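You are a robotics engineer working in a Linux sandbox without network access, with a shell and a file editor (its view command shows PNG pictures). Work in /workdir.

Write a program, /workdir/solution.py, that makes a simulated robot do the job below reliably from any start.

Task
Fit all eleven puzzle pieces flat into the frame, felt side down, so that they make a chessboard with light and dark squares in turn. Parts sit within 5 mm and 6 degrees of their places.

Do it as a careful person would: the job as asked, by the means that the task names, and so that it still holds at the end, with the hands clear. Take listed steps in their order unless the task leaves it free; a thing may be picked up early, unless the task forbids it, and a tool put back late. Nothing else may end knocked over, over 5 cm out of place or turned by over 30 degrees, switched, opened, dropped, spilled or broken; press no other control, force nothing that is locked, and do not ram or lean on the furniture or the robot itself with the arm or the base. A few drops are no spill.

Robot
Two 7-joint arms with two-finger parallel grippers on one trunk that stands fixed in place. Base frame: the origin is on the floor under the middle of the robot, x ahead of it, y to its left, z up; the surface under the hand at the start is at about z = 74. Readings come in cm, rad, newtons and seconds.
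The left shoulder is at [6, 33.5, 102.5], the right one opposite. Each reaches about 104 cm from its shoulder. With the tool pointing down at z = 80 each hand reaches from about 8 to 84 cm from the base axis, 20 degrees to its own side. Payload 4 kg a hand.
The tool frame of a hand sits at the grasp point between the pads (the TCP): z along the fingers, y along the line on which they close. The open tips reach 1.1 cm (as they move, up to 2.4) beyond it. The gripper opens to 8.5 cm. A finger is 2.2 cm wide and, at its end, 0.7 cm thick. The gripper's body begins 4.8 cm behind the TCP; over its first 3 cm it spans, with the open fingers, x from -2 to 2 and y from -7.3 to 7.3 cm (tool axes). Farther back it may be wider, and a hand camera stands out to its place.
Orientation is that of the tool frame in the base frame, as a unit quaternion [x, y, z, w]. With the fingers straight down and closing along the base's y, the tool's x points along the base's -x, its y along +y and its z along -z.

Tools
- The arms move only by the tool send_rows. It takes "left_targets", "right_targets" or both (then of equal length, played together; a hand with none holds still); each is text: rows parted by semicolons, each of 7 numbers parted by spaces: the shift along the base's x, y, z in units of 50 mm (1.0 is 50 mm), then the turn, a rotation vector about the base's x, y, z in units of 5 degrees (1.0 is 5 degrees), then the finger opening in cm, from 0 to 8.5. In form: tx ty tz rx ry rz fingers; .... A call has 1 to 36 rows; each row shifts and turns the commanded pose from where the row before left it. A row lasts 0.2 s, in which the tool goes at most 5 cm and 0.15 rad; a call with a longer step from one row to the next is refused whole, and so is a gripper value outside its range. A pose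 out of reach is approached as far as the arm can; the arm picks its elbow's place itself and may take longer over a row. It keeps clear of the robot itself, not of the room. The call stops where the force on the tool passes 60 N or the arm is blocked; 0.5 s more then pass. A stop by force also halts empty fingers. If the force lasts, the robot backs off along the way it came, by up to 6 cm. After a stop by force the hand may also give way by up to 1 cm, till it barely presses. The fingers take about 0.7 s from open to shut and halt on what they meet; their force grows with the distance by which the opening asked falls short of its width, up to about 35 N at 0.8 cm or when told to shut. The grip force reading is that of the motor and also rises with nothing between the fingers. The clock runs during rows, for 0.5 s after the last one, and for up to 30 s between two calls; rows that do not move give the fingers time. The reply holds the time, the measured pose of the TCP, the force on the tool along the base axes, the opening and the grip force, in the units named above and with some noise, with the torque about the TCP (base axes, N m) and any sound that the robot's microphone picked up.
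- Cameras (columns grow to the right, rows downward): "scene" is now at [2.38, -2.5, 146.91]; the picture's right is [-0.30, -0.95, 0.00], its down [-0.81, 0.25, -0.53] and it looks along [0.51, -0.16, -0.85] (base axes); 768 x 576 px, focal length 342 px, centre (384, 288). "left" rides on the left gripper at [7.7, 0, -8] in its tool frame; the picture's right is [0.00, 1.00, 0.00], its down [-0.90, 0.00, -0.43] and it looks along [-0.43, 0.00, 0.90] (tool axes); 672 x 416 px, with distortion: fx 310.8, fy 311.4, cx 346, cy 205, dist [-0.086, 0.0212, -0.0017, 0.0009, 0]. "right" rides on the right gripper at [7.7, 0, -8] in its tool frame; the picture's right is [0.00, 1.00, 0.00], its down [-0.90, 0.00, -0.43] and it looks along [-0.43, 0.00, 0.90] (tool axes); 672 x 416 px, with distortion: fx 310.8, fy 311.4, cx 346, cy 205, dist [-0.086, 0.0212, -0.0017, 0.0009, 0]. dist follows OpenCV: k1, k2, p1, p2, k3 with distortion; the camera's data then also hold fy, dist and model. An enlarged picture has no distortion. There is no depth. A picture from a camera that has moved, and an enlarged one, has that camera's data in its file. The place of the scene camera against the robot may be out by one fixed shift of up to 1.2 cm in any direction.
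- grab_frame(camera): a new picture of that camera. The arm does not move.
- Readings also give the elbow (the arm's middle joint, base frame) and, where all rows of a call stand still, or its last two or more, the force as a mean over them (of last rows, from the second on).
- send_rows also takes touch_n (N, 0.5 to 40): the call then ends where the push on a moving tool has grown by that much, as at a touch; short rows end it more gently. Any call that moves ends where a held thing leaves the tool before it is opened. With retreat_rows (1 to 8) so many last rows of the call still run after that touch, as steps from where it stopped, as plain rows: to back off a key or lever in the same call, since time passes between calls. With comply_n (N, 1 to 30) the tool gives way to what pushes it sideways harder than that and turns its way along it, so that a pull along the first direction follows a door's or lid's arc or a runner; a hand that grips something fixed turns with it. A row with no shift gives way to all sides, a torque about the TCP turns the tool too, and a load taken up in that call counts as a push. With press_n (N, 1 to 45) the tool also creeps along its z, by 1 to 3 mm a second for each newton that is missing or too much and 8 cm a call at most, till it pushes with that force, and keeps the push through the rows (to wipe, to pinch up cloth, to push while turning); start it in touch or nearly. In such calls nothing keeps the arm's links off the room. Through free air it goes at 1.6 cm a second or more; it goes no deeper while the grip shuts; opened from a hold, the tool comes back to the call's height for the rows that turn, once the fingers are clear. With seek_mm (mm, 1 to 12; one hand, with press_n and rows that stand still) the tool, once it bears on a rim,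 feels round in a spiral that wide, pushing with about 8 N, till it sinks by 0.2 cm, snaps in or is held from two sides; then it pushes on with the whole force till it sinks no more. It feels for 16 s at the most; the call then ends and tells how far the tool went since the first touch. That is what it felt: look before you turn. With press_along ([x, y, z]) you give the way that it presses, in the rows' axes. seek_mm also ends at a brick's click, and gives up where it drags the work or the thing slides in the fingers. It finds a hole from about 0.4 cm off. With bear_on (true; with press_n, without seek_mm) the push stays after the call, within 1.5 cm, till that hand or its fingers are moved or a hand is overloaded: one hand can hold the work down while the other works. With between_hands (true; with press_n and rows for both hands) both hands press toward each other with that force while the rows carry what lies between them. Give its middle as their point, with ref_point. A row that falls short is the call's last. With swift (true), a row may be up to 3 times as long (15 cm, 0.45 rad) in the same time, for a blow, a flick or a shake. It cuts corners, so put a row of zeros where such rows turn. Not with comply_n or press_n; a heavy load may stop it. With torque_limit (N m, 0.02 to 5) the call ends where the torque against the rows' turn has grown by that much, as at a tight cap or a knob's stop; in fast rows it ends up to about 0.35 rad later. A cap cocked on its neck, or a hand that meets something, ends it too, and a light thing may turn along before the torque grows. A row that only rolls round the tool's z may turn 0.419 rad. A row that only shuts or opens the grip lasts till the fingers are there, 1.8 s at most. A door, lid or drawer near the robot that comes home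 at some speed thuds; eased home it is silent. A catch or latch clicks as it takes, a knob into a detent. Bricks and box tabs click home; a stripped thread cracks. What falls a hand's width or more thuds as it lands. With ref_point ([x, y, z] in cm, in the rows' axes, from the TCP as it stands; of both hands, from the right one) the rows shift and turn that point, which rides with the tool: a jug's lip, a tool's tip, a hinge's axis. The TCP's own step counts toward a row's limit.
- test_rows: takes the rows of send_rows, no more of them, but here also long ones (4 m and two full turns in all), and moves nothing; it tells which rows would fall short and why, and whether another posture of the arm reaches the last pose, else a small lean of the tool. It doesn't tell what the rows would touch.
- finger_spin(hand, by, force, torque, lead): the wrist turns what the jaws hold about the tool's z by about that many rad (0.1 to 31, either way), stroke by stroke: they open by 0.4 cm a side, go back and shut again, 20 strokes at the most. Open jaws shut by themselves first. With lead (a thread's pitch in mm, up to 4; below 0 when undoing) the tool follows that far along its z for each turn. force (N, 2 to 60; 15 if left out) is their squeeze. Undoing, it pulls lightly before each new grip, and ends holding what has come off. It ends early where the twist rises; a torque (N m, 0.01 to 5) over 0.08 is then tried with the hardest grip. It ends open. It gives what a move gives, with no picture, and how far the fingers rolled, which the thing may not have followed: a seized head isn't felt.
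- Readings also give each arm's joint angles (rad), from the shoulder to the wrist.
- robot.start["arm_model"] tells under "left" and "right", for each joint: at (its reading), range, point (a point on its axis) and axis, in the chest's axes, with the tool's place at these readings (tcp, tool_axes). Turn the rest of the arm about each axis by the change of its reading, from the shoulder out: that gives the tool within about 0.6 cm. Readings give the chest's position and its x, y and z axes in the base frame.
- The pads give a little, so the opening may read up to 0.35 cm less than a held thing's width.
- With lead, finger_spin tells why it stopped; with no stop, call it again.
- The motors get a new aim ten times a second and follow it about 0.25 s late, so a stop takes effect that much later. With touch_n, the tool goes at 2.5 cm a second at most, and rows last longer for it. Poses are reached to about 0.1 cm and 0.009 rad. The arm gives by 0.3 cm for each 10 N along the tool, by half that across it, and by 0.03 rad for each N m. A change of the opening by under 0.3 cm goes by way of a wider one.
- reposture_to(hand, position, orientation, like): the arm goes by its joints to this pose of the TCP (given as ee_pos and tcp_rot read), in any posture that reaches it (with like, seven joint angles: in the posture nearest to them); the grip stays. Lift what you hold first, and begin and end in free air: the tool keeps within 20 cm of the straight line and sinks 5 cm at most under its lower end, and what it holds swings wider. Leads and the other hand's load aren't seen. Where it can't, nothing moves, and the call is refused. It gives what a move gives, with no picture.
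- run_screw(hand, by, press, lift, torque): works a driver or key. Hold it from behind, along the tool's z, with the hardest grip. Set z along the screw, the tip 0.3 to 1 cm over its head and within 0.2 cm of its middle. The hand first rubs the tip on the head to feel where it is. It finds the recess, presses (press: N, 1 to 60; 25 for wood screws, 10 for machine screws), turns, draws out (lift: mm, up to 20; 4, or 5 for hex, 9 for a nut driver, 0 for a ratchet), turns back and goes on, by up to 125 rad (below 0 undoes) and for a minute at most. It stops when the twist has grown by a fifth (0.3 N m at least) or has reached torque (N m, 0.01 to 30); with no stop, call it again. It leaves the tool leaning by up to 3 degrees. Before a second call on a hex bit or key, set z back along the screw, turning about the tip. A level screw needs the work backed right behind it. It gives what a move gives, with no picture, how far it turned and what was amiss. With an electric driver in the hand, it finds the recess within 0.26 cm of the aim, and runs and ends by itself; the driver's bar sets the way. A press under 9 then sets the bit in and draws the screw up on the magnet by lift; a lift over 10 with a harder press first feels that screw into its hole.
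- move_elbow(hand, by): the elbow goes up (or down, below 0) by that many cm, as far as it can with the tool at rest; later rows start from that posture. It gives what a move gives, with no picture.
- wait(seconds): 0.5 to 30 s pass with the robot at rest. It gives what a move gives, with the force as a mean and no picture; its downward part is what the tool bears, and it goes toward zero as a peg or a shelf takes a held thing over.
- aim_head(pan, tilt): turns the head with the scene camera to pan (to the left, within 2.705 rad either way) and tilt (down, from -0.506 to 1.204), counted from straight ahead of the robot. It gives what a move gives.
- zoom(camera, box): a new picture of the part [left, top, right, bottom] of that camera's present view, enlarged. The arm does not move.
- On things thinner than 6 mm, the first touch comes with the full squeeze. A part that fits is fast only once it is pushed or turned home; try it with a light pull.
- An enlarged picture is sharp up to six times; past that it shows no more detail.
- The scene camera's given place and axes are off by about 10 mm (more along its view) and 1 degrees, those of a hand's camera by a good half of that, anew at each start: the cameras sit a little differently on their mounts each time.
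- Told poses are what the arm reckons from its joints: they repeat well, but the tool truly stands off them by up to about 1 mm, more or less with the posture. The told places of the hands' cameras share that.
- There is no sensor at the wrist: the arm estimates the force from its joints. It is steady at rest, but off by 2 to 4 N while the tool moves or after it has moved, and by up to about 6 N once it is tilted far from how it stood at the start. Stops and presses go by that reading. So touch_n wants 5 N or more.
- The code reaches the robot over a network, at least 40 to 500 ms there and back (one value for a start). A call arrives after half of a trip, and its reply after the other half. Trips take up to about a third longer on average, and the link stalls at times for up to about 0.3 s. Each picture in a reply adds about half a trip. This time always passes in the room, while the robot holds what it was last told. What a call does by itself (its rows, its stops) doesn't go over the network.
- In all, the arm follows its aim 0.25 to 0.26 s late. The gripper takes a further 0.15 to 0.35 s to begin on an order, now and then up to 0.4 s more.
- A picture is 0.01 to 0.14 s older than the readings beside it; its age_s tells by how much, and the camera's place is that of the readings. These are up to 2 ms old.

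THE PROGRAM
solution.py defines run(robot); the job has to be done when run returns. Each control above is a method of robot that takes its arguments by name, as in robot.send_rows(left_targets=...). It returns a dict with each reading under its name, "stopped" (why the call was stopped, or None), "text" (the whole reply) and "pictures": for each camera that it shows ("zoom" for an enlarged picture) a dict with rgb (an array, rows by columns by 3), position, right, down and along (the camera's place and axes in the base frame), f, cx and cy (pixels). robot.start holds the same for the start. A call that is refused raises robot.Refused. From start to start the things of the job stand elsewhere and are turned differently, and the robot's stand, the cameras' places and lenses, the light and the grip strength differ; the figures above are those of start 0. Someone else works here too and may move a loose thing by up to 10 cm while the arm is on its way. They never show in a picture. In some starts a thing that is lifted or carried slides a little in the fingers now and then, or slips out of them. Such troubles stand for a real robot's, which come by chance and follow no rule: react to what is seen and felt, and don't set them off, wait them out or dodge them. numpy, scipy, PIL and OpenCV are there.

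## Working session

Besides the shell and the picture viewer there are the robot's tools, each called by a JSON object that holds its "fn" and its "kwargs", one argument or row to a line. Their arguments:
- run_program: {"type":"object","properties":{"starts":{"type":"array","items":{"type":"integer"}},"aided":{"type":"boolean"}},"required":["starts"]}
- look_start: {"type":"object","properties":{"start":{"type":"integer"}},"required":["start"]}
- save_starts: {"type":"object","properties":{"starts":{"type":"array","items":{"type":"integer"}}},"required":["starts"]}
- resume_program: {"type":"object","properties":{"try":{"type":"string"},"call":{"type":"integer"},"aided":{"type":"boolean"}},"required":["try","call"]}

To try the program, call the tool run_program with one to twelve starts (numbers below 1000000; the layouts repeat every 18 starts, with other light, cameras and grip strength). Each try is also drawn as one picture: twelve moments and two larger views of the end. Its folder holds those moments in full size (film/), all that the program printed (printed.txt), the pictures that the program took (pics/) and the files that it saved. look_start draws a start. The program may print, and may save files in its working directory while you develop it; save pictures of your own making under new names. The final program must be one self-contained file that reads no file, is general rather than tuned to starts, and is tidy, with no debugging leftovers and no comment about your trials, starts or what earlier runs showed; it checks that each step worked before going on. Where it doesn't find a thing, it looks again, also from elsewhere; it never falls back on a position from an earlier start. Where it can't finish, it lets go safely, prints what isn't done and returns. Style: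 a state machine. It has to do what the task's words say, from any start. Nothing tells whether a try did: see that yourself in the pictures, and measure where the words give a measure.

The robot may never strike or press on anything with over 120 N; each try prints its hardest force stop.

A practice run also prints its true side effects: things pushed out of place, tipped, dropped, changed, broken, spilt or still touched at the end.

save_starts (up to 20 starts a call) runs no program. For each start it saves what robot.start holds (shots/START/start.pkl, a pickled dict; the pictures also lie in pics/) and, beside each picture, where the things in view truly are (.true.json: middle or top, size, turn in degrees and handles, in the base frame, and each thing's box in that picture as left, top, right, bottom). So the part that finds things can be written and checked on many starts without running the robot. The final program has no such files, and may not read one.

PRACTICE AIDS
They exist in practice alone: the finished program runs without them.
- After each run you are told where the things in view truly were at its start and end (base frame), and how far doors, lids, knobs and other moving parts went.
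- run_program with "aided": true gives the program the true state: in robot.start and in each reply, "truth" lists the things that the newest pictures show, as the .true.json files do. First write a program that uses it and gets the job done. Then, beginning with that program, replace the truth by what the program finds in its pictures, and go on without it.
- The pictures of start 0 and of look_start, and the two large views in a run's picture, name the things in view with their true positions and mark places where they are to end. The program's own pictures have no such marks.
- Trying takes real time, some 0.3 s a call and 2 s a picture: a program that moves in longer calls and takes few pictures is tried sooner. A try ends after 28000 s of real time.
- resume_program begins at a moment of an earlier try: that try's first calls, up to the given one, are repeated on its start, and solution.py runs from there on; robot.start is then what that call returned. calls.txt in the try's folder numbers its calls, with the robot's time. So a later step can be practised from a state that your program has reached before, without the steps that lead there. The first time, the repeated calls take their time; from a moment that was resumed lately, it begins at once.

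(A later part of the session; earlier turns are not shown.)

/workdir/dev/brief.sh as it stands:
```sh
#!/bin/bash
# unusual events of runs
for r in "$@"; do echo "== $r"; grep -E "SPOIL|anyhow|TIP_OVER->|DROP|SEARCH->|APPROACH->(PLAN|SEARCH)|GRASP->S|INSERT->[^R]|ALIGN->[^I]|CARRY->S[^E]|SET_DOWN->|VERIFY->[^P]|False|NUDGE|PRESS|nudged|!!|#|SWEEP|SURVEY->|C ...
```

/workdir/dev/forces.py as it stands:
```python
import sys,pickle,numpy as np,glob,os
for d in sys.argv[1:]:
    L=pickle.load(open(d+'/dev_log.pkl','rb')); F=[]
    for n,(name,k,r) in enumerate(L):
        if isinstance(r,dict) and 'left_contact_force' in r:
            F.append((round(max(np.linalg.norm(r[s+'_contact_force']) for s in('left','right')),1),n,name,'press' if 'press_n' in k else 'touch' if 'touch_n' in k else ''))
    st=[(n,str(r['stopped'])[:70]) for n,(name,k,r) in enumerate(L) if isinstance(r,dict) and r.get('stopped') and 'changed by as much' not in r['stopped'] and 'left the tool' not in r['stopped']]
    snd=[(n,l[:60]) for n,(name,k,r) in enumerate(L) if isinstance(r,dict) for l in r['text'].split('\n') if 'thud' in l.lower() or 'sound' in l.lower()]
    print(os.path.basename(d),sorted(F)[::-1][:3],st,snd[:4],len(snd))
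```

{"fn": "run_program", "kwargs": {
  "starts": [2000,2001,2002,2003,2004,2005,2006,2007,2008,2009,2010,2011]
}}

```text
start 2000: the program ran to its end; ended at 596 s after 380 calls; force stops 0; side effects: none; picture: runs/027_start2000/film.png
truly, at the start (base frame, cm): puzzle frame middle [68.6, 0.2, 74.8], turned 166.0 degrees; puzzle piece middle [46.9, -28.1, 74.9], turned 173.0 degrees; puzzle piece middle [34.4, -47.8, 74.9], turned 17.0 degrees; puzzle piece middle [46.7, -18.1, 74.9], turned -36.0 degrees; puzzle piece middle [43.4, 0.4, 74.9], turned -88.0 degrees; puzzle piece middle [44.9, -55.9, 74.9], turned -111.0 degrees; puzzle piece middle [69.6, 20.7, 74.9], turned 115.0 degrees; puzzle piece middle [33.0, -2.6, 74.9], turned 10.0 degrees; puzzle piece middle [34.4, -32.2, 74.9], turned -46.0 degrees; puzzle piece middle [43.1, 20.0, 74.9], turned -70.0 degrees; puzzle piece middle [36.7, -13.3, 74.9], turned -41.0 degrees; puzzle piece middle [29.7, 21.2, 74.9], turned 91.0 degrees
truly, at the end (base frame, cm): puzzle frame middle [68.7, 0.1, 74.8], turned 166.0 degrees; puzzle piece middle [75.5, 2.6, 75.7], turned 166.0 degrees; puzzle piece middle [72.8, 4.3, 75.7], turned 166.0 degrees; puzzle piece middle [68.1, 6.5, 75.7], turned 166.0 degrees; puzzle piece middle [63.7, 5.5, 75.7], turned 166.0 degrees; puzzle piece middle [65.2, 3.0, 75.7], turned 166.0 degrees; puzzle piece middle [68.9, 1.2, 75.7], turned 166.0 degrees; puzzle piece middle [73.3, -2.1, 75.7], turned 166.0 degrees; puzzle piece middle [63.0, -1.7, 75.7], turned 166.0 degrees; puzzle piece middle [72.4, -5.9, 75.7], turned 166.0 degrees; puzzle piece middle [68.4, -5.0, 75.7], turned 167.0 degrees; puzzle piece middle [63.3, -4.8, 75.7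], turned 166.0 degrees; new gear middle [44.7, -66.0, 76.0], turned -90.0 degrees; trackball ball middle [61.8, -48.9, 76.5], turned -153.0 degrees; gear cover middle [34.7, -70.0, 75.3], turned -90.0 degrees; gear holder middle [44.7, -70.0, 75.0], turned -90.0 degrees
All eleven pieces lie in the frame.

start 2001: the program ran to its end; ended at 626 s after 412 calls; force stops 0; side effects: none; picture: runs/027_start2001/film.png
truly, at the start (base frame, cm): puzzle frame middle [53.3, -11.2, 74.8], turned -94.0 degrees; puzzle piece middle [50.9, -25.6, 74.9], turned 82.0 degrees; puzzle piece middle [44.8, -47.4, 74.9], turned -89.0 degrees; puzzle piece middle [66.9, -28.8, 74.9], turned 106.0 degrees; puzzle piece middle [49.0, 24.0, 74.9], turned -14.0 degrees; puzzle piece middle [35.4, -27.3, 74.9], turned 2.0 degrees; puzzle piece middle [36.4, -16.8, 74.9], turned 30.0 degrees; puzzle piece middle [70.7, 29.5, 74.9], turned -74.0 degrees; puzzle piece middle [47.8, -34.5, 74.9], turned 160.0 degrees; puzzle piece middle [38.2, 28.4, 74.9], turned -108.0 degrees; puzzle piece middle [38.4, 4.4, 74.9], turned -88.0 degrees; puzzle piece middle [59.6, 7.2, 74.9], turned -30.0 degrees; trackball ball middle [60.0, -44.4, 76.5], turned 154.0 degrees; small dish middle [60.0, -44.4, 75.1], turned -114.0 degrees
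truly, at the end (base frame, cm): puzzle frame middle [53.3, -11.2, 74.8], turned -94.0 degrees; puzzle piece middle [56.9, -17.5, 75.7], turned 86.0 degrees; puzzle piece middle [58.1, -14.6, 75.7], turned 86.0 degrees; puzzle piece middle [59.5, -9.5, 75.7], turned 87.0 degrees; puzzle piece middle [57.6, -5.4, 75.7], turned 87.0 degrees; puzzle piece middle [55.4, -7.3, 75.7], turned 87.0 degrees; puzzle piece middle [54.2, -11.2, 75.7], turned 87.0 degrees; puzzle piece middle [52.1, -16.1, 75.7], turned 86.0 degrees; puzzle piece middle [50.5, -6.0, 75.7], turned 86.0 degrees; puzzle piece middle [47.9, -15.9, 75.7], turned 86.0 degrees; puzzle piece middle [48.2, -11.8, 75.7], turned 87.0 degrees; puzzle piece middle [47.5, -6.8, 75.7], turned 87.0 degrees; new gear middle [49.7, -61.0, 76.0], turned -90.0 degrees; gear cover middle [39.7, -65.0, 75.3], turned -90.0 degrees; trackball ball middle [60.0, -44.4, 76.5], turned 154.0 degrees; gear holder middle [49.7, -65.0, 75.0], turned -90.0 degrees
Piece .DL/.LD/LD. slipped in the fingers or out of them.
All eleven pieces lie in the frame.

start 2002: the program ran to its end; ended at 585 s after 380 calls; force stops 0; side effects: none; picture: runs/027_start2002/film.png
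truly, at the start (base frame, cm): puzzle frame middle [49.4, -3.2, 74.8], turned -82.0 degrees; puzzle piece middle [47.5, -19.5, 74.9], turned -99.0 degrees; puzzle piece middle [50.5, -43.2, 74.9], turned -158.0 degrees; puzzle piece middle [40.4, -28.1, 74.9], turned 1.0 degrees; puzzle piece middle [33.5, 25.2, 74.9], turned 28.0 degrees; puzzle piece middle [31.2, -41.5, 74.9], turned -53.0 degrees; puzzle piece middle [68.7, 27.9, 74.9], turned -127.0 degrees; puzzle piece middle [43.2, 29.7, 74.9], turned 45.0 degrees; puzzle piece middle [66.7, -20.9, 74.9], turned -102.0 degrees; puzzle piece middle [38.5, 13.3, 74.9], turned -67.0 degrees; puzzle piece middle [30.5, 4.2, 74.9], turned 175.0 degrees; puzzle piece middle [63.4, 17.4, 74.9], turned 22.0 degrees; trackball ball middle [63.4, -33.5, 76.5], turned 167.0 degrees; small dish middle [63.4, -33.5, 75.1], turned -101.0 degrees; new gear middle [44.7, -56.0, 76.0], turned -90.0 degrees
truly, at the end (base frame, cm): puzzle frame middle [49.4, -3.2, 74.8], turned -82.0 degrees; puzzle piece middle [43.9, -7.9, 75.7], turned 8.0 degrees; puzzle piece middle [47.0, -8.4, 75.7], turned 7.0 degrees; puzzle piece middle [52.2, -8.9, 75.7], turned 8.0 degrees; puzzle piece middle [56.0, -6.3, 75.7], turned 8.0 degrees; puzzle piece middle [53.7, -4.5, 75.7], turned 7.0 degrees; puzzle piece middle [49.5, -4.1, 75.7], turned 7.0 degrees; puzzle piece middle [44.3, -2.8, 75.7], turned 7.0 degrees; puzzle piece middle [54.1, 0.5, 75.7], turned 8.0 degrees; puzzle piece middle [43.8, 1.2, 75.7], turned 7.0 degrees; puzzle piece middle [47.8, 1.7, 75.7], turned 8.0 degrees; puzzle piece middle [52.7, 3.4, 75.7], turned 8.0 degrees; new gear middle [44.7, -56.0, 76.0], turned -90.0 degrees; gear cover middle [34.7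, -60.0, 75.3], turned -90.0 degrees; output gear middle [44.7, -64.0, 76.9], turned -90.0 degrees; gear holder middle [44.7, -60.0, 75.0], turned -90.0 degrees
All eleven pieces lie in the frame.

start 2003: the program ran to its end; ended at 625 s after 404 calls; force stops 0; side effects: none; picture: runs/027_start2003/film.png
truly, at the start (base frame, cm): puzzle frame middle [69.6, -0.2, 74.8], turned 3.0 degrees; puzzle piece middle [61.4, -15.7, 74.9], turned -72.0 degrees; puzzle piece middle [57.0, -39.7, 74.9], turned 61.0 degrees; puzzle piece middle [82.0, -21.2, 74.9], turned 68.0 degrees; puzzle piece middle [74.0, 17.9, 74.9], turned 32.0 degrees; puzzle piece middle [55.6, -28.8, 74.9], turned -94.0 degrees; puzzle piece middle [47.6, 35.9, 74.9], turned -138.0 degrees; puzzle piece middle [61.8, 20.6, 74.9], turned -90.0 degrees; puzzle piece middle [47.9, 4.6, 74.9], turned 61.0 degrees; puzzle piece middle [58.1, 30.7, 74.9], turned -62.0 degrees; puzzle piece middle [50.6, -6.3, 74.9], turned -125.0 degrees; puzzle piece middle [48.4, 18.3, 74.9], turned 97.0 degrees
truly, at the end (base frame, cm): puzzle frame middle [69.6, -0.2, 74.8], turned 3.0 degrees; puzzle piece middle [75.5, 4.2, 75.7], turned -177.0 degrees; puzzle piece middle [72.4, 5.1, 75.7], turned -177.0 degrees; puzzle piece middle [67.3, 5.8, 75.7], turned -177.0 degrees; puzzle piece middle [63.4, 3.6, 75.7], turned -177.0 degrees; puzzle piece middle [65.5, 1.7, 75.7], turned -177.0 degrees; puzzle piece middle [69.6, 0.9, 75.7], turned -178.0 degrees; puzzle piece middle [74.6, -0.9, 75.7], turned -177.0 degrees; puzzle piece middle [64.7, -3.3, 75.7], turned -177.0 degrees; puzzle piece middle [74.9, -4.9, 75.7], turned -177.0 degrees; puzzle piece middle [70.8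, -5.1, 75.7], turned -177.0 degrees; puzzle piece middle [65.9, -6.4, 75.7], turned -177.0 degrees; gear cover middle [49.7, -60.0, 75.3], turned -90.0 degrees; new gear middle [59.7, -56.0, 76.0], turned -90.0 degrees; output gear middle [59.7, -64.0, 76.9], turned -90.0 degrees; gear holder middle [59.7, -60.0, 75.0], turned -90.0 degrees
Piece LDL/DL./L.. slipped in the fingers or out of them.
All eleven pieces lie in the frame.

start 2004: the program ran to its end; ended at 646 s after 422 calls; force stops 0; side effects: none; picture: runs/027_start2004/film.png
truly, at the start (base frame, cm): puzzle frame middle [77.7, -5.5, 74.8], turned -101.0 degrees; puzzle piece middle [59.4, -11.1, 74.9], turned -149.0 degrees; puzzle piece middle [56.3, -22.4, 74.9], turned -33.0 degrees; puzzle piece middle [63.4, -41.2, 74.9], turned 9.0 degrees; puzzle piece middle [79.3, 22.0, 74.9], turned 106.0 degrees; puzzle piece middle [71.9, -26.0, 74.9], turned 103.0 degrees; puzzle piece middle [51.1, 9.4, 74.9], turned 97.0 degrees; puzzle piece middle [57.5, 29.2, 74.9], turned -81.0 degrees; puzzle piece middle [54.3, -1.2, 74.9], turned 14.0 degrees; puzzle piece middle [67.3, 34.3, 74.9], turned -41.0 degrees; puzzle piece middle [55.1, 18.0, 74.9], turned 4.0 degrees; puzzle piece middle [64.2, 12.2, 74.9], turned -60.0 degrees
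truly, at the end (base frame, cm): puzzle frame middle [77.7, -5.5, 74.8], turned -101.0 degrees; puzzle piece middle [71.0, -8.4, 75.7], turned -11.0 degrees; puzzle piece middle [73.8, -9.9, 75.7], turned -11.0 degrees; puzzle piece middle [78.7, -11.9, 75.7], turned -11.0 degrees; puzzle piece middle [83.0, -10.7, 75.7], turned -11.0 degrees; puzzle piece middle [81.4, -8.3, 75.7], turned -10.0 degrees; puzzle piece middle [77.6, -6.5, 75.7], turned -11.0 degrees; puzzle piece middle [73.0, -3.7, 75.7], turned -11.0 degrees; puzzle piece middle [83.3, -3.7, 75.7], turned -11.0 degrees; puzzle piece middle [73.8, 0.3, 75.7], turned -11.0 degrees; puzzle piece middle [77.8, -0.4, 75.7], turned -10.0 degrees; puzzle piece middle [82.9, -0.4, 75.7], turned -11.0 degrees; gear cover middle [54.7, -60.0, 75.3], turned -90.0 degrees; new gear middle [64.7, -56.0, 76.0], turned -90.0 degrees; output gear middle [64.7, -64.0, 76.9], turned -90.0 degrees; gear holder middle [64.7, -60.0, 75.0], turned -90.0 degrees
Piece LDL/DL./L.. slipped in the fingers or out of them.
All eleven pieces lie in the frame.

start 2005: the program ran to its end; ended at 574 s after 374 calls; force stops 0; side effects: none; picture: runs/027_start2005/film.png
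truly, at the start (base frame, cm): puzzle frame middle [54.7, 0.9, 74.8], turned -175.0 degrees; puzzle piece middle [64.4, -33.9, 74.9], turned 32.0 degrees; puzzle piece middle [51.0, -47.5, 74.9], turned 56.0 degrees; puzzle piece middle [49.6, -28.7, 74.9], turned -108.0 degrees; puzzle piece middle [74.5, -11.9, 74.9], turned 36.0 degrees; puzzle piece middle [51.5, -18.7, 74.9], turned 94.0 degrees; puzzle piece middle [49.7, 25.8, 74.9], turned -20.0 degrees; puzzle piece middle [57.7, 33.6, 74.9], turned 96.0 degrees; puzzle piece middle [62.3, -18.2, 74.9], turned -20.0 degrees; puzzle piece middle [76.2, 25.3, 74.9], turned -22.0 degrees; puzzle piece middle [66.6, 19.2, 74.9], turned 117.0 degrees; puzzle piece middle [81.4, 4.7, 74.9], turned -34.0 degrees
truly, at the end (base frame, cm): puzzle frame middle [54.7, 0.8, 74.8], turned -176.0 degrees; puzzle piece middle [50.3, 6.5, 75.7], turned -86.0 degrees; puzzle piece middle [49.5, 3.4, 75.7], turned -85.0 degrees; puzzle piece middle [48.8, -1.8, 75.7], turned -85.0 degrees; puzzle piece middle [51.2, -5.6, 75.7], turned -86.0 degrees; puzzle piece middle [53.0, -3.4, 75.7], turned -86.0 degrees; puzzle piece middle [53.7, 0.7, 75.7], turned -86.0 degrees; puzzle piece middle [55.3, 5.9, 75.7], turned -85.0 degrees; puzzle piece middle [58.2, -4.0, 75.7], turned -86.0 degrees; puzzle piece middle [59.3, 6.2, 75.7], turned -86.0 degrees; puzzle piece middle [59.7, 2.1, 75.7], turned -85.0 degrees; puzzle piece middle [61.0, -2.8, 75.7], turned -86.0 degrees; gear cover middle [49.7, -65.0, 75.3], turned -90.0 degrees; new gear middle [59.7, -61.0, 76.0], turned -90.0 degrees; gear holder middle [59.7, -65.0, 75.0], turned -90.0 degrees; output gear middle [59.7, -69.0, 76.9], turned -90.0 degrees
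All eleven pieces lie in the frame.

start 2006: the program ran to its end; ended at 551 s after 405 calls; force stops 0; side effects: none; picture: runs/027_start2006/film.png
truly, at the start (base frame, cm): puzzle frame middle [73.7, -7.0, 74.8], turned -90.0 degrees; puzzle piece middle [57.1, -10.9, 74.9], turned -35.0 degrees; puzzle piece middle [59.0, -28.8, 74.9], turned 179.0 degrees; puzzle piece middle [66.5, -49.5, 74.9], turned -100.0 degrees; puzzle piece middle [83.0, 34.4, 74.9], turned -140.0 degrees; puzzle piece middle [68.1, -28.1, 74.9], turned 35.0 degrees; puzzle piece middle [55.1, 2.6, 74.9], turned 101.0 degrees; puzzle piece middle [70.9, 17.6, 74.9], turned 32.0 degrees; puzzle piece middle [78.1, -29.1, 74.9], turned -109.0 degrees; puzzle piece middle [71.6, 8.1, 74.9], turned -88.0 degrees; puzzle piece middle [85.7, 14.8, 74.9], turned 143.0 degrees; puzzle piece middle [57.1, 13.7, 74.9], turned -91.0 degrees
truly, at the end (base frame, cm): puzzle frame middle [73.8, -7.0, 74.8], turned -90.0 degrees; puzzle piece middle [69.8, -1.0, 75.7], turned -89.0 degrees; puzzle piece middle [68.8, -4.0, 75.7], turned -90.0 degrees; puzzle piece middle [67.8, -9.1, 75.7], turned -89.0 degrees; puzzle piece middle [69.9, -13.0, 75.7], turned -90.0 degrees; puzzle piece middle [71.9, -11.1, 75.7], turned -90.0 degrees; puzzle piece middle [72.8, -7.0, 75.7], turned -90.0 degrees; puzzle piece middle [74.8, -2.0, 75.7], turned -89.0 degrees; puzzle piece middle [76.9, -12.1, 75.7], turned -90.0 degrees; puzzle piece middle [78.8, -1.9, 75.7], turned -90.0 degrees; puzzle piece middle [78.9, -5.9, 75.7], turned -89.0 degrees; puzzle piece middle [79.9, -11.0, 75.7], turned -89.0 degrees; gear cover middle [59.7, -65.0, 75.3], turned -90.0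 degrees
All eleven pieces lie in the frame.

start 2007: the program ran to its end; ended at 714 s after 434 calls; force stops 0; side effects: none; picture: runs/027_start2007/film.png
truly, at the start (base frame, cm): puzzle frame middle [73.1, 7.2, 74.8], turned -7.0 degrees; puzzle piece middle [82.6, -10.0, 74.9], turned 102.0 degrees; puzzle piece middle [67.3, -33.4, 74.9], turned -91.0 degrees; puzzle piece middle [45.1, -25.7, 74.9], turned -90.0 degrees; puzzle piece middle [67.4, 22.8, 74.9], turned 104.0 degrees; puzzle piece middle [47.2, -10.6, 74.9], turned -131.0 degrees; puzzle piece middle [50.8, -1.9, 74.9], turned 99.0 degrees; puzzle piece middle [48.5, 37.3, 74.9], turned 129.0 degrees; puzzle piece middle [71.2, -12.0, 74.9], turned -137.0 degrees; puzzle piece middle [56.2, 14.8, 74.9], turned -160.0 degrees; puzzle piece middle [53.6, 25.5, 74.9], turned -119.0 degrees; puzzle piece middle [69.8, 38.1, 74.9], turned 79.0 degrees; new gear middle [59.7, -51.0, 76.0], turned -90.0 degrees; trackball ball middle [77.8, -23.4, 76.5], turned -162.0 degrees; small dish middle [77.8, -23.4, 75.1], turned -70.0 degrees; gear cover middle [49.7, -55.0, 75.3], turned -90.0 degrees
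truly, at the end (base frame, cm): puzzle frame middle [73.1, 7.2, 74.8], turned -7.0 degrees; puzzle piece middle [79.7, 10.4, 75.7], turned 173.0 degrees; puzzle piece middle [76.7, 11.8, 75.7], turned 173.0 degrees; puzzle piece middle [71.9, 13.5, 75.7], turned 173.0 degrees; puzzle piece middle [67.6, 11.7, 75.7], turned 173.0 degrees; puzzle piece middle [69.3, 9.5, 75.7], turned 173.0 degrees; puzzle piece middle [73.3, 8.2, 75.7], turned 173.0 degrees; puzzle piece middle [78.0, 5.5, 75.7], turned 172.0 degrees; puzzle piece middle [67.7, 4.7, 75.7], turned 173.0 degrees; puzzle piece middle [77.5, 1.6, 75.7], turned 173.0 degrees; puzzle piece middle [73.4, 2.1, 75.7], turned 172.0 degrees; puzzle piece middle [68.3, 1.7, 75.7], turned 173.0 degrees; gear cover middle [49.7, -55.0, 75.3], turned -90.0 degrees; new gear middle [59.7, -51.0, 76.0], turned -90.0 degrees; output gear middle [59.7, -59.0, 76.9], turned -90.0 degrees; gear holder middle [59.7, -55.0, 75.0], turned -90.0 degrees
All eleven pieces lie in the frame.

start 2008: the program ran to its end; ended at 712 s after 396 calls; force stops 0; side effects: none; picture: runs/027_start2008/film.png
truly, at the start (base frame, cm): puzzle frame middle [44.2, -8.7, 74.8], turned -90.0 degrees; puzzle piece middle [28.1, -8.0, 74.9], turned -136.0 degrees; puzzle piece middle [30.9, -39.3, 74.9], turned 14.0 degrees; puzzle piece middle [37.7, -26.1, 74.9], turned -96.0 degrees; puzzle piece middle [25.1, 8.3, 74.9], turned 107.0 degrees; puzzle piece middle [51.0, -27.3, 74.9], turned 164.0 degrees; puzzle piece middle [59.6, 31.2, 74.9], turned -40.0 degrees; puzzle piece middle [42.6, 16.7, 74.9], turned -99.0 degrees; puzzle piece middle [28.6, -24.6, 74.9], turned 137.0 degrees; puzzle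 piece middle [53.2, 11.2, 74.9], turned 68.0 degrees; puzzle piece middle [27.1, 23.8, 74.9], turned -14.0 degrees; puzzle piece middle [35.0, 8.6, 74.9], turned -87.0 degrees; trackball ball middle [46.0, -37.7, 76.5], turned 167.0 degrees; small dish middle [46.0, -37.7, 75.1], turned -101.0 degrees; new gear middle [39.7, -61.0, 76.0], turned -90.0 degrees
truly, at the end (base frame, cm): puzzle frame middle [44.2, -8.7, 74.8], turned -90.0 degrees; puzzle piece middle [48.2, -14.8, 75.7], turned 90.0 degrees; puzzle piece middle [49.2, -11.7, 75.7], turned 90.0 degrees; puzzle piece middle [50.3, -6.7, 75.7], turned 90.0 degrees; puzzle piece middle [48.1, -2.6, 75.7], turned 91.0 degrees; puzzle piece middle [46.2, -4.7, 75.7], turned 90.0 degrees; puzzle piece middle [45.2, -8.6, 75.7], turned 90.0 degrees; puzzle piece middle [43.3, -13.6, 75.7], turned 90.0 degrees; puzzle piece middle [41.2, -3.7, 75.7], turned 91.0 degrees; puzzle piece middle [39.3, -13.7, 75.7], turned 90.0 degrees; puzzle piece middle [39.3, -9.7, 75.7], turned 90.0 degrees; puzzle piece middle [38.2, -4.7, 75.7], turned 90.0 degrees; new gear middle [39.7, -61.0, 76.0], turned -90.0 degrees; trackball ball middle [46.0, -37.7, 76.5], turned 167.0 degrees; small dish middle [46.0, -37.7, 75.1], turned -101.0 degrees; gear holder middle [39.7, -65.0, 75.0], turned -90.0 degrees
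All eleven pieces lie in the frame.

start 2009: the program ran to its end; ended at 556 s after 410 calls; force stops 0; side effects: none; picture: runs/027_start2009/film.png
truly, at the start (base frame, cm): puzzle frame middle [72.1, -15.2, 74.8], turned -85.0 degrees; puzzle piece middle [78.7, -34.4, 74.9], turned 136.0 degrees; puzzle piece middle [53.7, -52.2, 74.9], turned -159.0 degrees; puzzle piece middle [68.6, -33.1, 74.9], turned -146.0 degrees; puzzle piece middle [75.0, 15.5, 74.9], turned -155.0 degrees; puzzle piece middle [54.8, -27.1, 74.9], turned 90.0 degrees; puzzle piece middle [68.8, 5.3, 74.9], turned -51.0 degrees; puzzle piece middle [53.5, 15.9, 74.9], turned 178.0 degrees; puzzle piece middle [51.5, -36.2, 74.9], turned -22.0 degrees; puzzle piece middle [64.4, 22.4, 74.9], turned 118.0 degrees; puzzle piece middle [50.2, -10.4, 74.9], turned -93.0 degrees; puzzle piece middle [85.5, 1.4, 74.9], turned -8.0 degrees; trackball ball middle [70.7, -45.3, 76.5], turned 166.0 degrees; small dish middle [70.7, -45.3, 75.1], turned -102.0 degrees; new gear middle [64.7, -66.0, 76.0], turned -90.0 degrees; gear cover middle [54.7, -70.0, 75.3], turned -90.0 degrees
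truly, at the end (base frame, cm): puzzle frame middle [72.2, -15.2, 74.8], turned -85.0 degrees; puzzle piece middle [66.4, -19.7, 75.7], turned 5.0 degrees; puzzle piece middle [69.5, -20.5, 75.7], turned 5.0 degrees; puzzle piece middle [74.7, -21.1, 75.7], turned 5.0 degrees; puzzle piece middle [78.5, -18.7, 75.7], turned 4.0 degrees; puzzle piece middle [76.4, -16.9, 75.7], turned 4.0 degrees; puzzle piece middle [72.3, -16.2, 75.7], turned 5.0 degrees; puzzle piece middle [67.1, -14.7, 75.7], turned 5.0 degrees; puzzle piece middle [77.0, -11.8, 75.7], turned 5.0 degrees; puzzle piece middle [66.8, -10.7, 75.7], turned 4.0 degrees; puzzle piece middle [70.8, -10.3, 75.7], turned 6.0 degrees; puzzle piece middle [75.7, -8.9, 75.7], turned 5.0 degrees; gear cover middle [54.7, -70.0, 75.3], turned -90.0 degrees; new gear middle [64.7, -66.0, 76.0], turned -90.0 degrees; trackball ball middle [70.7, -45.3, 76.5], turned 166.0 degrees
All eleven pieces lie in the frame.

start 2010: the program ran to its end; ended at 786 s after 418 calls; force stops 0; side effects: none; picture: runs/027_start2010/film.png
truly, at the start (base frame, cm): puzzle frame middle [66.7, -7.2, 74.8], turned 131.0 degrees; puzzle piece middle [37.1, -33.1, 74.9], turned -26.0 degrees; puzzle piece middle [49.6, -36.9, 74.9], turned -59.0 degrees; puzzle piece middle [74.8, -26.9, 74.9], turned -18.0 degrees; puzzle piece middle [38.9, -5.1, 74.9], turned 14.0 degrees; puzzle piece middle [46.7, -14.7, 74.9], turned -62.0 degrees; puzzle piece middle [59.6, 14.3, 74.9], turned 120.0 degrees; puzzle piece middle [63.3, 27.9, 74.9], turned 9.0 degrees; puzzle piece middle [36.8, -50.5, 74.9], turned 21.0 degrees; puzzle piece middle [40.6, 29.5, 74.9], turned -18.0 degrees; puzzle piece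 middle [34.8, -17.3, 74.9], turned -175.0 degrees; puzzle piece middle [79.1, 12.9, 74.9], turned 101.0 degrees; trackball ball middle [68.6, -43.1, 76.5], turned 175.0 degrees; small dish middle [68.6, -43.1, 75.1], turned -93.0 degrees; new gear middle [49.7, -61.0, 76.0], turned -90.0 degrees
truly, at the end (base frame, cm): puzzle frame middle [66.7, -7.2, 74.8], turned 131.0 degrees; puzzle piece middle [64.7, -14.2, 75.7], turned 41.0 degrees; puzzle piece middle [67.7, -13.0, 75.7], turned 41.0 degrees; puzzle piece middle [72.2, -10.4, 75.7], turned 40.0 degrees; puzzle piece middle [73.9, -6.3, 75.7], turned 41.0 degrees; puzzle piece middle [71.1, -6.0, 75.7], turned 40.0 degrees; puzzle piece middle [67.4, -7.9, 75.7], turned 41.0 degrees; puzzle piece middle [62.4, -9.8, 75.7], turned 41.0 degrees; puzzle piece middle [68.5, -1.5, 75.7], turned 41.0 degrees; puzzle piece middle [59.6, -6.6, 75.7], turned 41.0 degrees; puzzle piece middle [62.6, -4.0, 75.7], turned 41.0 degrees; puzzle piece middle [65.8, 0.0, 75.7], turned 41.0 degrees; new gear middle [49.7, -61.0, 76.0], turned -90.0 degrees; gear cover middle [39.7, -65.0, 75.3], turned -90.0 degrees; gear holder middle [49.7, -65.0, 75.0], turned -90.0 degrees; output gear middle [49.7, -69.0, 76.9], turned -90.0 degrees
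All eleven pieces lie in the frame.

start 2011: the program ran to its end; ended at 582 s after 418 calls; force stops 0; side effects: none; picture: runs/027_start2011/film.png
truly, at the start (base frame, cm): puzzle frame middle [43.7, -7.0, 74.8], turned -90.0 degrees; puzzle piece middle [36.8, -27.3, 74.9], turned 8.0 degrees; puzzle piece middle [32.0, -48.6, 74.9], turned 158.0 degrees; puzzle piece middle [49.6, -33.5, 74.9], turned 175.0 degrees; puzzle piece middle [59.9, 19.2, 74.9], turned 44.0 degrees; puzzle piece middle [22.9, -41.8, 74.9], turned 175.0 degrees; puzzle piece middle [27.9, 20.2, 74.9], turned 150.0 degrees; puzzle piece middle [23.1, 32.0, 74.9], turned -31.0 degrees; puzzle piece middle [63.9, -13.6, 74.9], turned 72.0 degrees; puzzle piece middle [56.1, 30.9, 74.9], turned 23.0 degrees; puzzle piece middle [28.4, 5.3, 74.9], turned 58.0 degrees; puzzle piece middle [50.8, 10.7, 74.9], turned -2.0 degrees; trackball ball middle [46.1, -46.5, 76.5], turned 147.0 degrees; small dish middle [46.1, -46.5, 75.1], turned -121.0 degrees
truly, at the end (base frame, cm): puzzle frame middle [43.7, -7.1, 74.8], turned -90.0 degrees; puzzle piece middle [39.7, -1.0, 75.7], turned -90.0 degrees; puzzle piece middle [38.7, -4.0, 75.7], turned -90.0 degrees; puzzle piece middle [37.7, -9.1, 75.7], turned -90.0 degrees; puzzle piece middle [39.7, -13.1, 75.7], turned -90.0 degrees; puzzle piece middle [41.7, -11.2, 75.7], turned -91.0 degrees; puzzle piece middle [42.7, -7.1, 75.7], turned -90.0 degrees; puzzle piece middle [44.6, -2.2, 75.7], turned -90.0 degrees; puzzle piece middle [46.7, -12.2, 75.7], turned -90.0 degrees; puzzle piece middle [48.8, -2.1, 75.7], turned -91.0 degrees; puzzle piece middle [48.7, -6.2, 75.7], turned -89.0 degrees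; puzzle piece middle [49.7, -11.2, 75.7], turned -90.0 degrees; trackball ball middle [46.1, -46.5, 76.5], turned 147.0 degrees; small dish middle [46.1, -46.5, 75.1], turned -121.0 degrees; new gear middle [39.7, -61.0, 76.0], turned -90.0 degrees; gear holder middle [39.7, -65.0, 75.0], turned -90.0 degrees
Piece .D./DLD/.DL slipped in the fingers or out of them.
All eleven pieces lie in the frame.
```

```bash
cd /workdir; cd runs; ../dev/brief.sh 027_start20* | grep -v -E "CALIBRATE->|SURVEY->(CAL|PLAN)|INSPECT->DONE"; cd ..; python dev/forces.py runs/027_start20*
```

```text
== 027_start2000
PLAN->PRESS 307-306 piece 4
 # 310 send_rows z78.78 F [0.3, 0.8, 2.5] g 5.37 stopped in row 9 (right hand): touch
 # 311 send_rows z78.76 F [-0.2, -0.4, 9.3] g 5.4 None []
PRESS->VERIFY 307-312 
PLAN->PRESS 369-368 piece 6
 # 372 send_rows z79.18 F [0.2, 1.2, -0.4] g 3.27 stopped in row 10 (left hand): touch
 # 373 send_rows z79.18 F [-2.5, 2.7, 9.0] g 3.27 None []
PRESS->VERIFY 369-374 
PLAN->INSPECT 376-375 
== 027_start2001
APPROACH->SEARCH 234-238 
SEARCH->PLAN 239-241 (39.63 -7.94 75.77 y23.2 s0.0) 
 # 288 send_rows z81.65 F [1.1, 0.2, -0.7] g 4.64 stopped in row 5 (right hand): left
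CARRY->SLIPPED 285-288 
 anyhow 1 4 (58.05 -14.65 76.64 y86.9 s8.2)
SEARCH->PLAN 291-302 (58.05 -14.65 76.57 y86.9 s0.0) 
PLAN->PRESS 303-302 piece 1
 # 306 send_rows z78.89 F [0.1, -0.5, 0.8] g 4.91 stopped in row 10 (right hand): touch
 # 307 send_rows z78.87 F [-2.0, -2.3, 9.8] g 4.96 None []
PRESS->VERIFY 303-308 
PLAN->NUDGE 310-309 piece 5
 nudged 5 [+0.12 +0.38 +0.9d z-0.00 s0.0] -> [-0.00 +0.00 +0.0d z-0.00 s0.0]
 # 313 send_rows z79.05 F [-0.3, -0.9, 1.1] g 3.84 stopped in row 8 (right hand): touch
 # 314 send_rows z79.02 F [-4.4, -1.5, 10.8] g 3.81 None []
NUDGE->VERIFY 310-315 
PLAN->PRESS 401-400 piece 6
 # 404 send_rows z79.00 F [-0.5, -1.8, 0.8] g 3.37 stopped in row 9 (left hand): touch
 # 405 send_rows z78.98 F [-2.0, 0.9, 9.7] g 3.4 None []
PRESS->VERIFY 401-406 
PLAN->INSPECT 408-407 
== 027_start2002
APPROACH->SEARCH 62-64 
SEARCH->PLAN 65-67 (58.91 23.96 75.83 y20.3 s0.0) 
PLAN->PRESS 369-368 piece 5
 # 372 send_rows z79.12 F [-0.1, 0.9, 1.8] g 3.77 stopped in row 8 (left hand): touch
 # 373 send_rows z79.09 F [-2.3, 1.8, 10.4] g 3.81 None []
PRESS->VERIFY 369-374 
PLAN->INSPECT 376-375 
== 027_start2003
 # 328 send_rows z81.14 F [-1.5, -1.9, 0.7] g 2.65 stopped in row 9 (left hand): left
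CARRY->SLIPPED 327-328 
 anyhow 8 4 (60.06 24.62 77.09 y-80.0 s36.7)
 file 8 [+12.86 -30.32 +96.2d z+0.48 s36.7] False 
SEARCH->PLAN 331-342 (60.06 24.62 77.09 y-80.0 s36.7) 
PLAN->PRESS 393-392 piece 6
 # 396 send_rows z79.20 F [0.5, 1.6, 1.1] g 3.24 stopped in row 9 (left hand): touch
 # 397 send_rows z79.19 F [-2.7, 2.2, 9.3] g 3.28 None []
PRESS->VERIFY 393-398 
PLAN->INSPECT 400-399 
== 027_start2004
 # 133 send_rows z77.18 F [-0.9, -0.7, 2.3] g 3.91 stopped in row 11 (left hand): touch
SET_DOWN->PLAN 131-135 (75.50 18.50 75.78 y39.8 s0.0) 
APPROACH->SEARCH 136-140 
SEARCH->PLAN 141-148 (78.89 9.39 75.78 y37.4 s0.0) 
PLAN->PRESS 263-262 piece 4
 # 266 send_rows z78.90 F [-0.7, 0.5, 1.5] g 5.32 stopped in row 9 (right hand): touch
 # 267 send_rows z78.88 F [-3.3, 0.1, 9.6] g 5.36 None []
PRESS->VERIFY 263-268 
GRASP->SLIPPED 301-307 width 2.62
SEARCH->PLAN 310-312 (67.68 32.08 75.78 y-42.6 s0.0) 
PLAN->PRESS 411-410 piece 5
 # 414 send_rows z79.09 F [0.2, -1.9, 2.6] g 3.84 stopped in row 9 (right hand): touch
 # 415 send_rows z79.09 F [-1.9, -2.8, 9.0] g 3.84 None []
PRESS->VERIFY 411-416 
PLAN->INSPECT 418-417 
== 027_start2005
PLAN->PRESS 321-320 piece 4
 # 324 send_rows z78.77 F [-0.2, 1.8, -1.2] g 5.36 stopped in row 9 (left hand): touch
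 # 325 send_rows z78.78 F [-2.0, 3.2, 11.4] g 5.33 None []
PRESS->VERIFY 321-326 
 # 350 send_rows z79.64 F [-1.2, 0.5, -0.3] g 5.9 stopped in row 6 (left hand): touch
INSERT->ALIGN 350-352 
PLAN->PRESS 363-362 piece 6
 # 366 send_rows z79.06 F [-0.9, -0.9, 0.4] g 3.35 stopped in row 10 (left hand): touch
 # 367 send_rows z79.05 F [-2.2, 1.4, 11.4] g 3.35 None []
PRESS->VERIFY 363-368 
PLAN->INSPECT 370-369 
== 027_start2006
PLAN->PRESS 340-339 piece 1
 # 343 send_rows z78.88 F [0.4, 0.1, 1.4] g 4.97 stopped in row 9 (right hand): touch
 # 344 send_rows z78.87 F [-0.8, -1.3, 8.5] g 5.01 None []
PRESS->VERIFY 340-345 
SET_DOWN->PLAN 363-367 (63.47 12.43 75.78 y-99.6 s0.0) 
PLAN->PRESS 394-393 piece 9
 # 397 send_rows z79.14 F [-0.2, 1.3, 1.8] g 3.76 stopped in row 10 (right hand): touch
 # 398 send_rows z79.13 F [-3.3, 1.2, 9.4] g 3.8 None []
PRESS->VERIFY 394-399 
PLAN->INSPECT 401-400 
== 027_start2007
 # 84 send_rows z77.03 F [3.2, 1.0, 3.1] g 3.97 stopped in row 12 (right hand): touch
SET_DOWN->PLAN 82-86 (60.53 -20.43 75.78 y179.8 s0.0) 
GRASP->SEARCH 230-238 width 5.50
SEARCH->PLAN 239-241 (45.27 -16.67 75.78 y-92.8 s0.0) 
PLAN->PRESS 332-331 piece 1
 # 337 send_rows z78.94 F [-0.9, -0.2, 0.9] g 4.93 stopped in row 10 (left hand): touch
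 # 338 send_rows z78.92 F [-2.8, -0.3, 9.2] g 4.96 None []
PRESS->VERIFY 332-339 
PLAN->PRESS 423-422 piece 6
 # 426 send_rows z79.12 F [-0.3, -0.6, 1.3] g 3.36 stopped in row 10 (left hand): touch
 # 427 send_rows z79.11 F [-2.5, 0.6, 7.0] g 3.36 None []
PRESS->VERIFY 423-428 
PLAN->INSPECT 430-429 
== 027_start2008
APPROACH->SEARCH 118-124 
SEARCH->PLAN 125-127 (45.68 -25.29 75.74 y165.0 s0.0) 
 # 262 send_rows z77.50 F [1.0, 0.6, 2.5] g 3.92 stopped in row 6 (right hand): touch
PLAN->PRESS 350-349 piece 1
 # 353 send_rows z78.82 F [-2.3, -0.9, 3.3] g 5.0 stopped in row 9 (left hand): touch
 # 354 send_rows z78.82 F [-2.9, 0.3, 9.7] g 5.04 None []
PRESS->VERIFY 350-355 
PLAN->PRESS 385-384 piece 8
 # 388 send_rows z78.83 F [0.0, -1.8, 0.9] g 4.96 stopped in row 8 (left hand): touch
 # 389 send_rows z78.81 F [-0.5, 0.8, 10.1] g 5.0 None []
PRESS->VERIFY 385-390 
PLAN->INSPECT 392-391 
== 027_start2009
SET_DOWN->PLAN 134-138 (57.51 3.49 75.74 y-40.0 s0.0) 
PLAN->PRESS 331-330 piece 4
 # 334 send_rows z78.75 F [-0.2, 0.8, 2.2] g 5.32 stopped in row 9 (right hand): touch
 # 335 send_rows z78.74 F [-3.5, -0.1, 8.5] g 5.36 None []
PRESS->VERIFY 331-336 
PLAN->PRESS 399-398 piece 6
 # 402 send_rows z79.06 F [-0.6, 0.5, 1.8] g 3.35 stopped in row 9 (right hand): touch
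 # 403 send_rows z79.05 F [-1.5, -0.7, 8.7] g 3.41 None []
PRESS->VERIFY 399-404 
PLAN->INSPECT 406-405 
== 027_start2010
 # 220 send_rows z76.97 F [0.9, -0.2, 1.3] g 3.97 stopped in row 13 (right hand): touch
SET_DOWN->PLAN 218-222 (45.51 -26.55 75.81 y39.9 s0.0) 
PLAN->PRESS 372-371 piece 4
 # 375 send_rows z79.19 F [-0.1, -0.1, 1.6] g 3.75 stopped in row 8 (left hand): touch
 # 376 send_rows z79.17 F [-0.3, 0.7, 8.8] g 3.81 None []
PRESS->VERIFY 372-377 
PLAN->PRESS 407-406 piece 6
 # 410 send_rows z79.18 F [-0.9, 0.3, 1.8] g 3.27 stopped in row 8 (left hand): touch
 # 411 send_rows z79.17 F [-3.3, 2.5, 8.5] g 3.27 None []
PRESS->VERIFY 407-412 
PLAN->INSPECT 414-413 
== 027_start2011
PLAN->PRESS 326-325 piece 4
 # 329 send_rows z78.83 F [0.2, 1.2, 1.5] g 5.36 stopped in row 9 (left hand): touch
 # 330 send_rows z78.82 F [-0.4, 2.9, 8.9] g 5.41 None []
PRESS->VERIFY 326-331 
 # 377 send_rows z80.29 F [0.1, 0.7, 0.3] g 4.65 stopped in row 13 (right hand): left
CARRY->SLIPPED 376-377 
SEARCH->PLAN 380-382 (30.72 19.83 75.82 y-52.3 s0.0) 
PLAN->PRESS 407-406 piece 6
 # 410 send_rows z79.03 F [0.1, 0.3, 3.8] g 3.75 stopped in row 9 (right hand): touch
 # 411 send_rows z79.02 F [-1.4, 0.4, 10.5] g 3.8 None []
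PRESS->VERIFY 407-412 
PLAN->INSPECT 414-413 
027_start2000 [(np.float64(9.7), 373, 'send_rows', 'press'), (np.float64(9.3), 311, 'send_rows', 'press'), (np.float64(4.1), 193, 'send_rows', 'touch')] [] [] 0
027_start2001 [(np.float64(11.8), 314, 'send_rows', 'press'), (np.float64(10.3), 307, 'send_rows', 'press'), (np.float64(9.9), 405, 'send_rows', 'press')] [] [] 0
027_start2002 [(np.float64(10.8), 373, 'send_rows', 'press'), (np.float64(4.9), 160, 'send_rows', ''), (np.float64(4.5), 111, 'send_rows', '')] [] [] 0
027_start2003 [(np.float64(9.9), 397, 'send_rows', 'press'), (np.float64(4.5), 311, 'send_rows', 'touch'), (np.float64(3.9), 108, 'send_rows', '')] [] [] 0
027_start2004 [(np.float64(10.2), 267, 'send_rows', 'press'), (np.float64(9.6), 415, 'send_rows', 'press'), (np.float64(4.5), 398, 'send_rows', '')] [] [] 0
027_start2005 [(np.float64(12.0), 325, 'send_rows', 'press'), (np.float64(11.7), 367, 'send_rows', 'press'), (np.float64(4.4), 246, 'send_rows', 'touch')] [] [] 0
027_start2006 [(np.float64(10.0), 398, 'send_rows', 'press'), (np.float64(8.6), 344, 'send_rows', 'press'), (np.float64(5.1), 365, 'send_rows', 'touch')] [] [] 0
027_start2007 [(np.float64(9.6), 338, 'send_rows', 'press'), (np.float64(7.5), 427, 'send_rows', 'press'), (np.float64(5.5), 393, 'send_rows', 'touch')] [] [] 0
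027_start2008 [(np.float64(10.1), 389, 'send_rows', 'press'), (np.float64(10.1), 354, 'send_rows', 'press'), (np.float64(5.4), 88, 'send_rows', 'touch')] [] [] 0
027_start2009 [(np.float64(9.2), 335, 'send_rows', 'press'), (np.float64(8.9), 403, 'send_rows', 'press'), (np.float64(5.7), 136, 'send_rows', 'touch')] [] [] 0
027_start2010 [(np.float64(9.5), 411, 'send_rows', 'press'), (np.float64(8.8), 376, 'send_rows', 'press'), (np.float64(4.4), 293, 'send_rows', '')] [] [] 0
027_start2011 [(np.float64(10.6), 411, 'send_rows', 'press'), (np.float64(9.4), 330, 'send_rows', 'press'), (np.float64(4.9), 93, 'send_rows', 'touch')] [] [] 0
```

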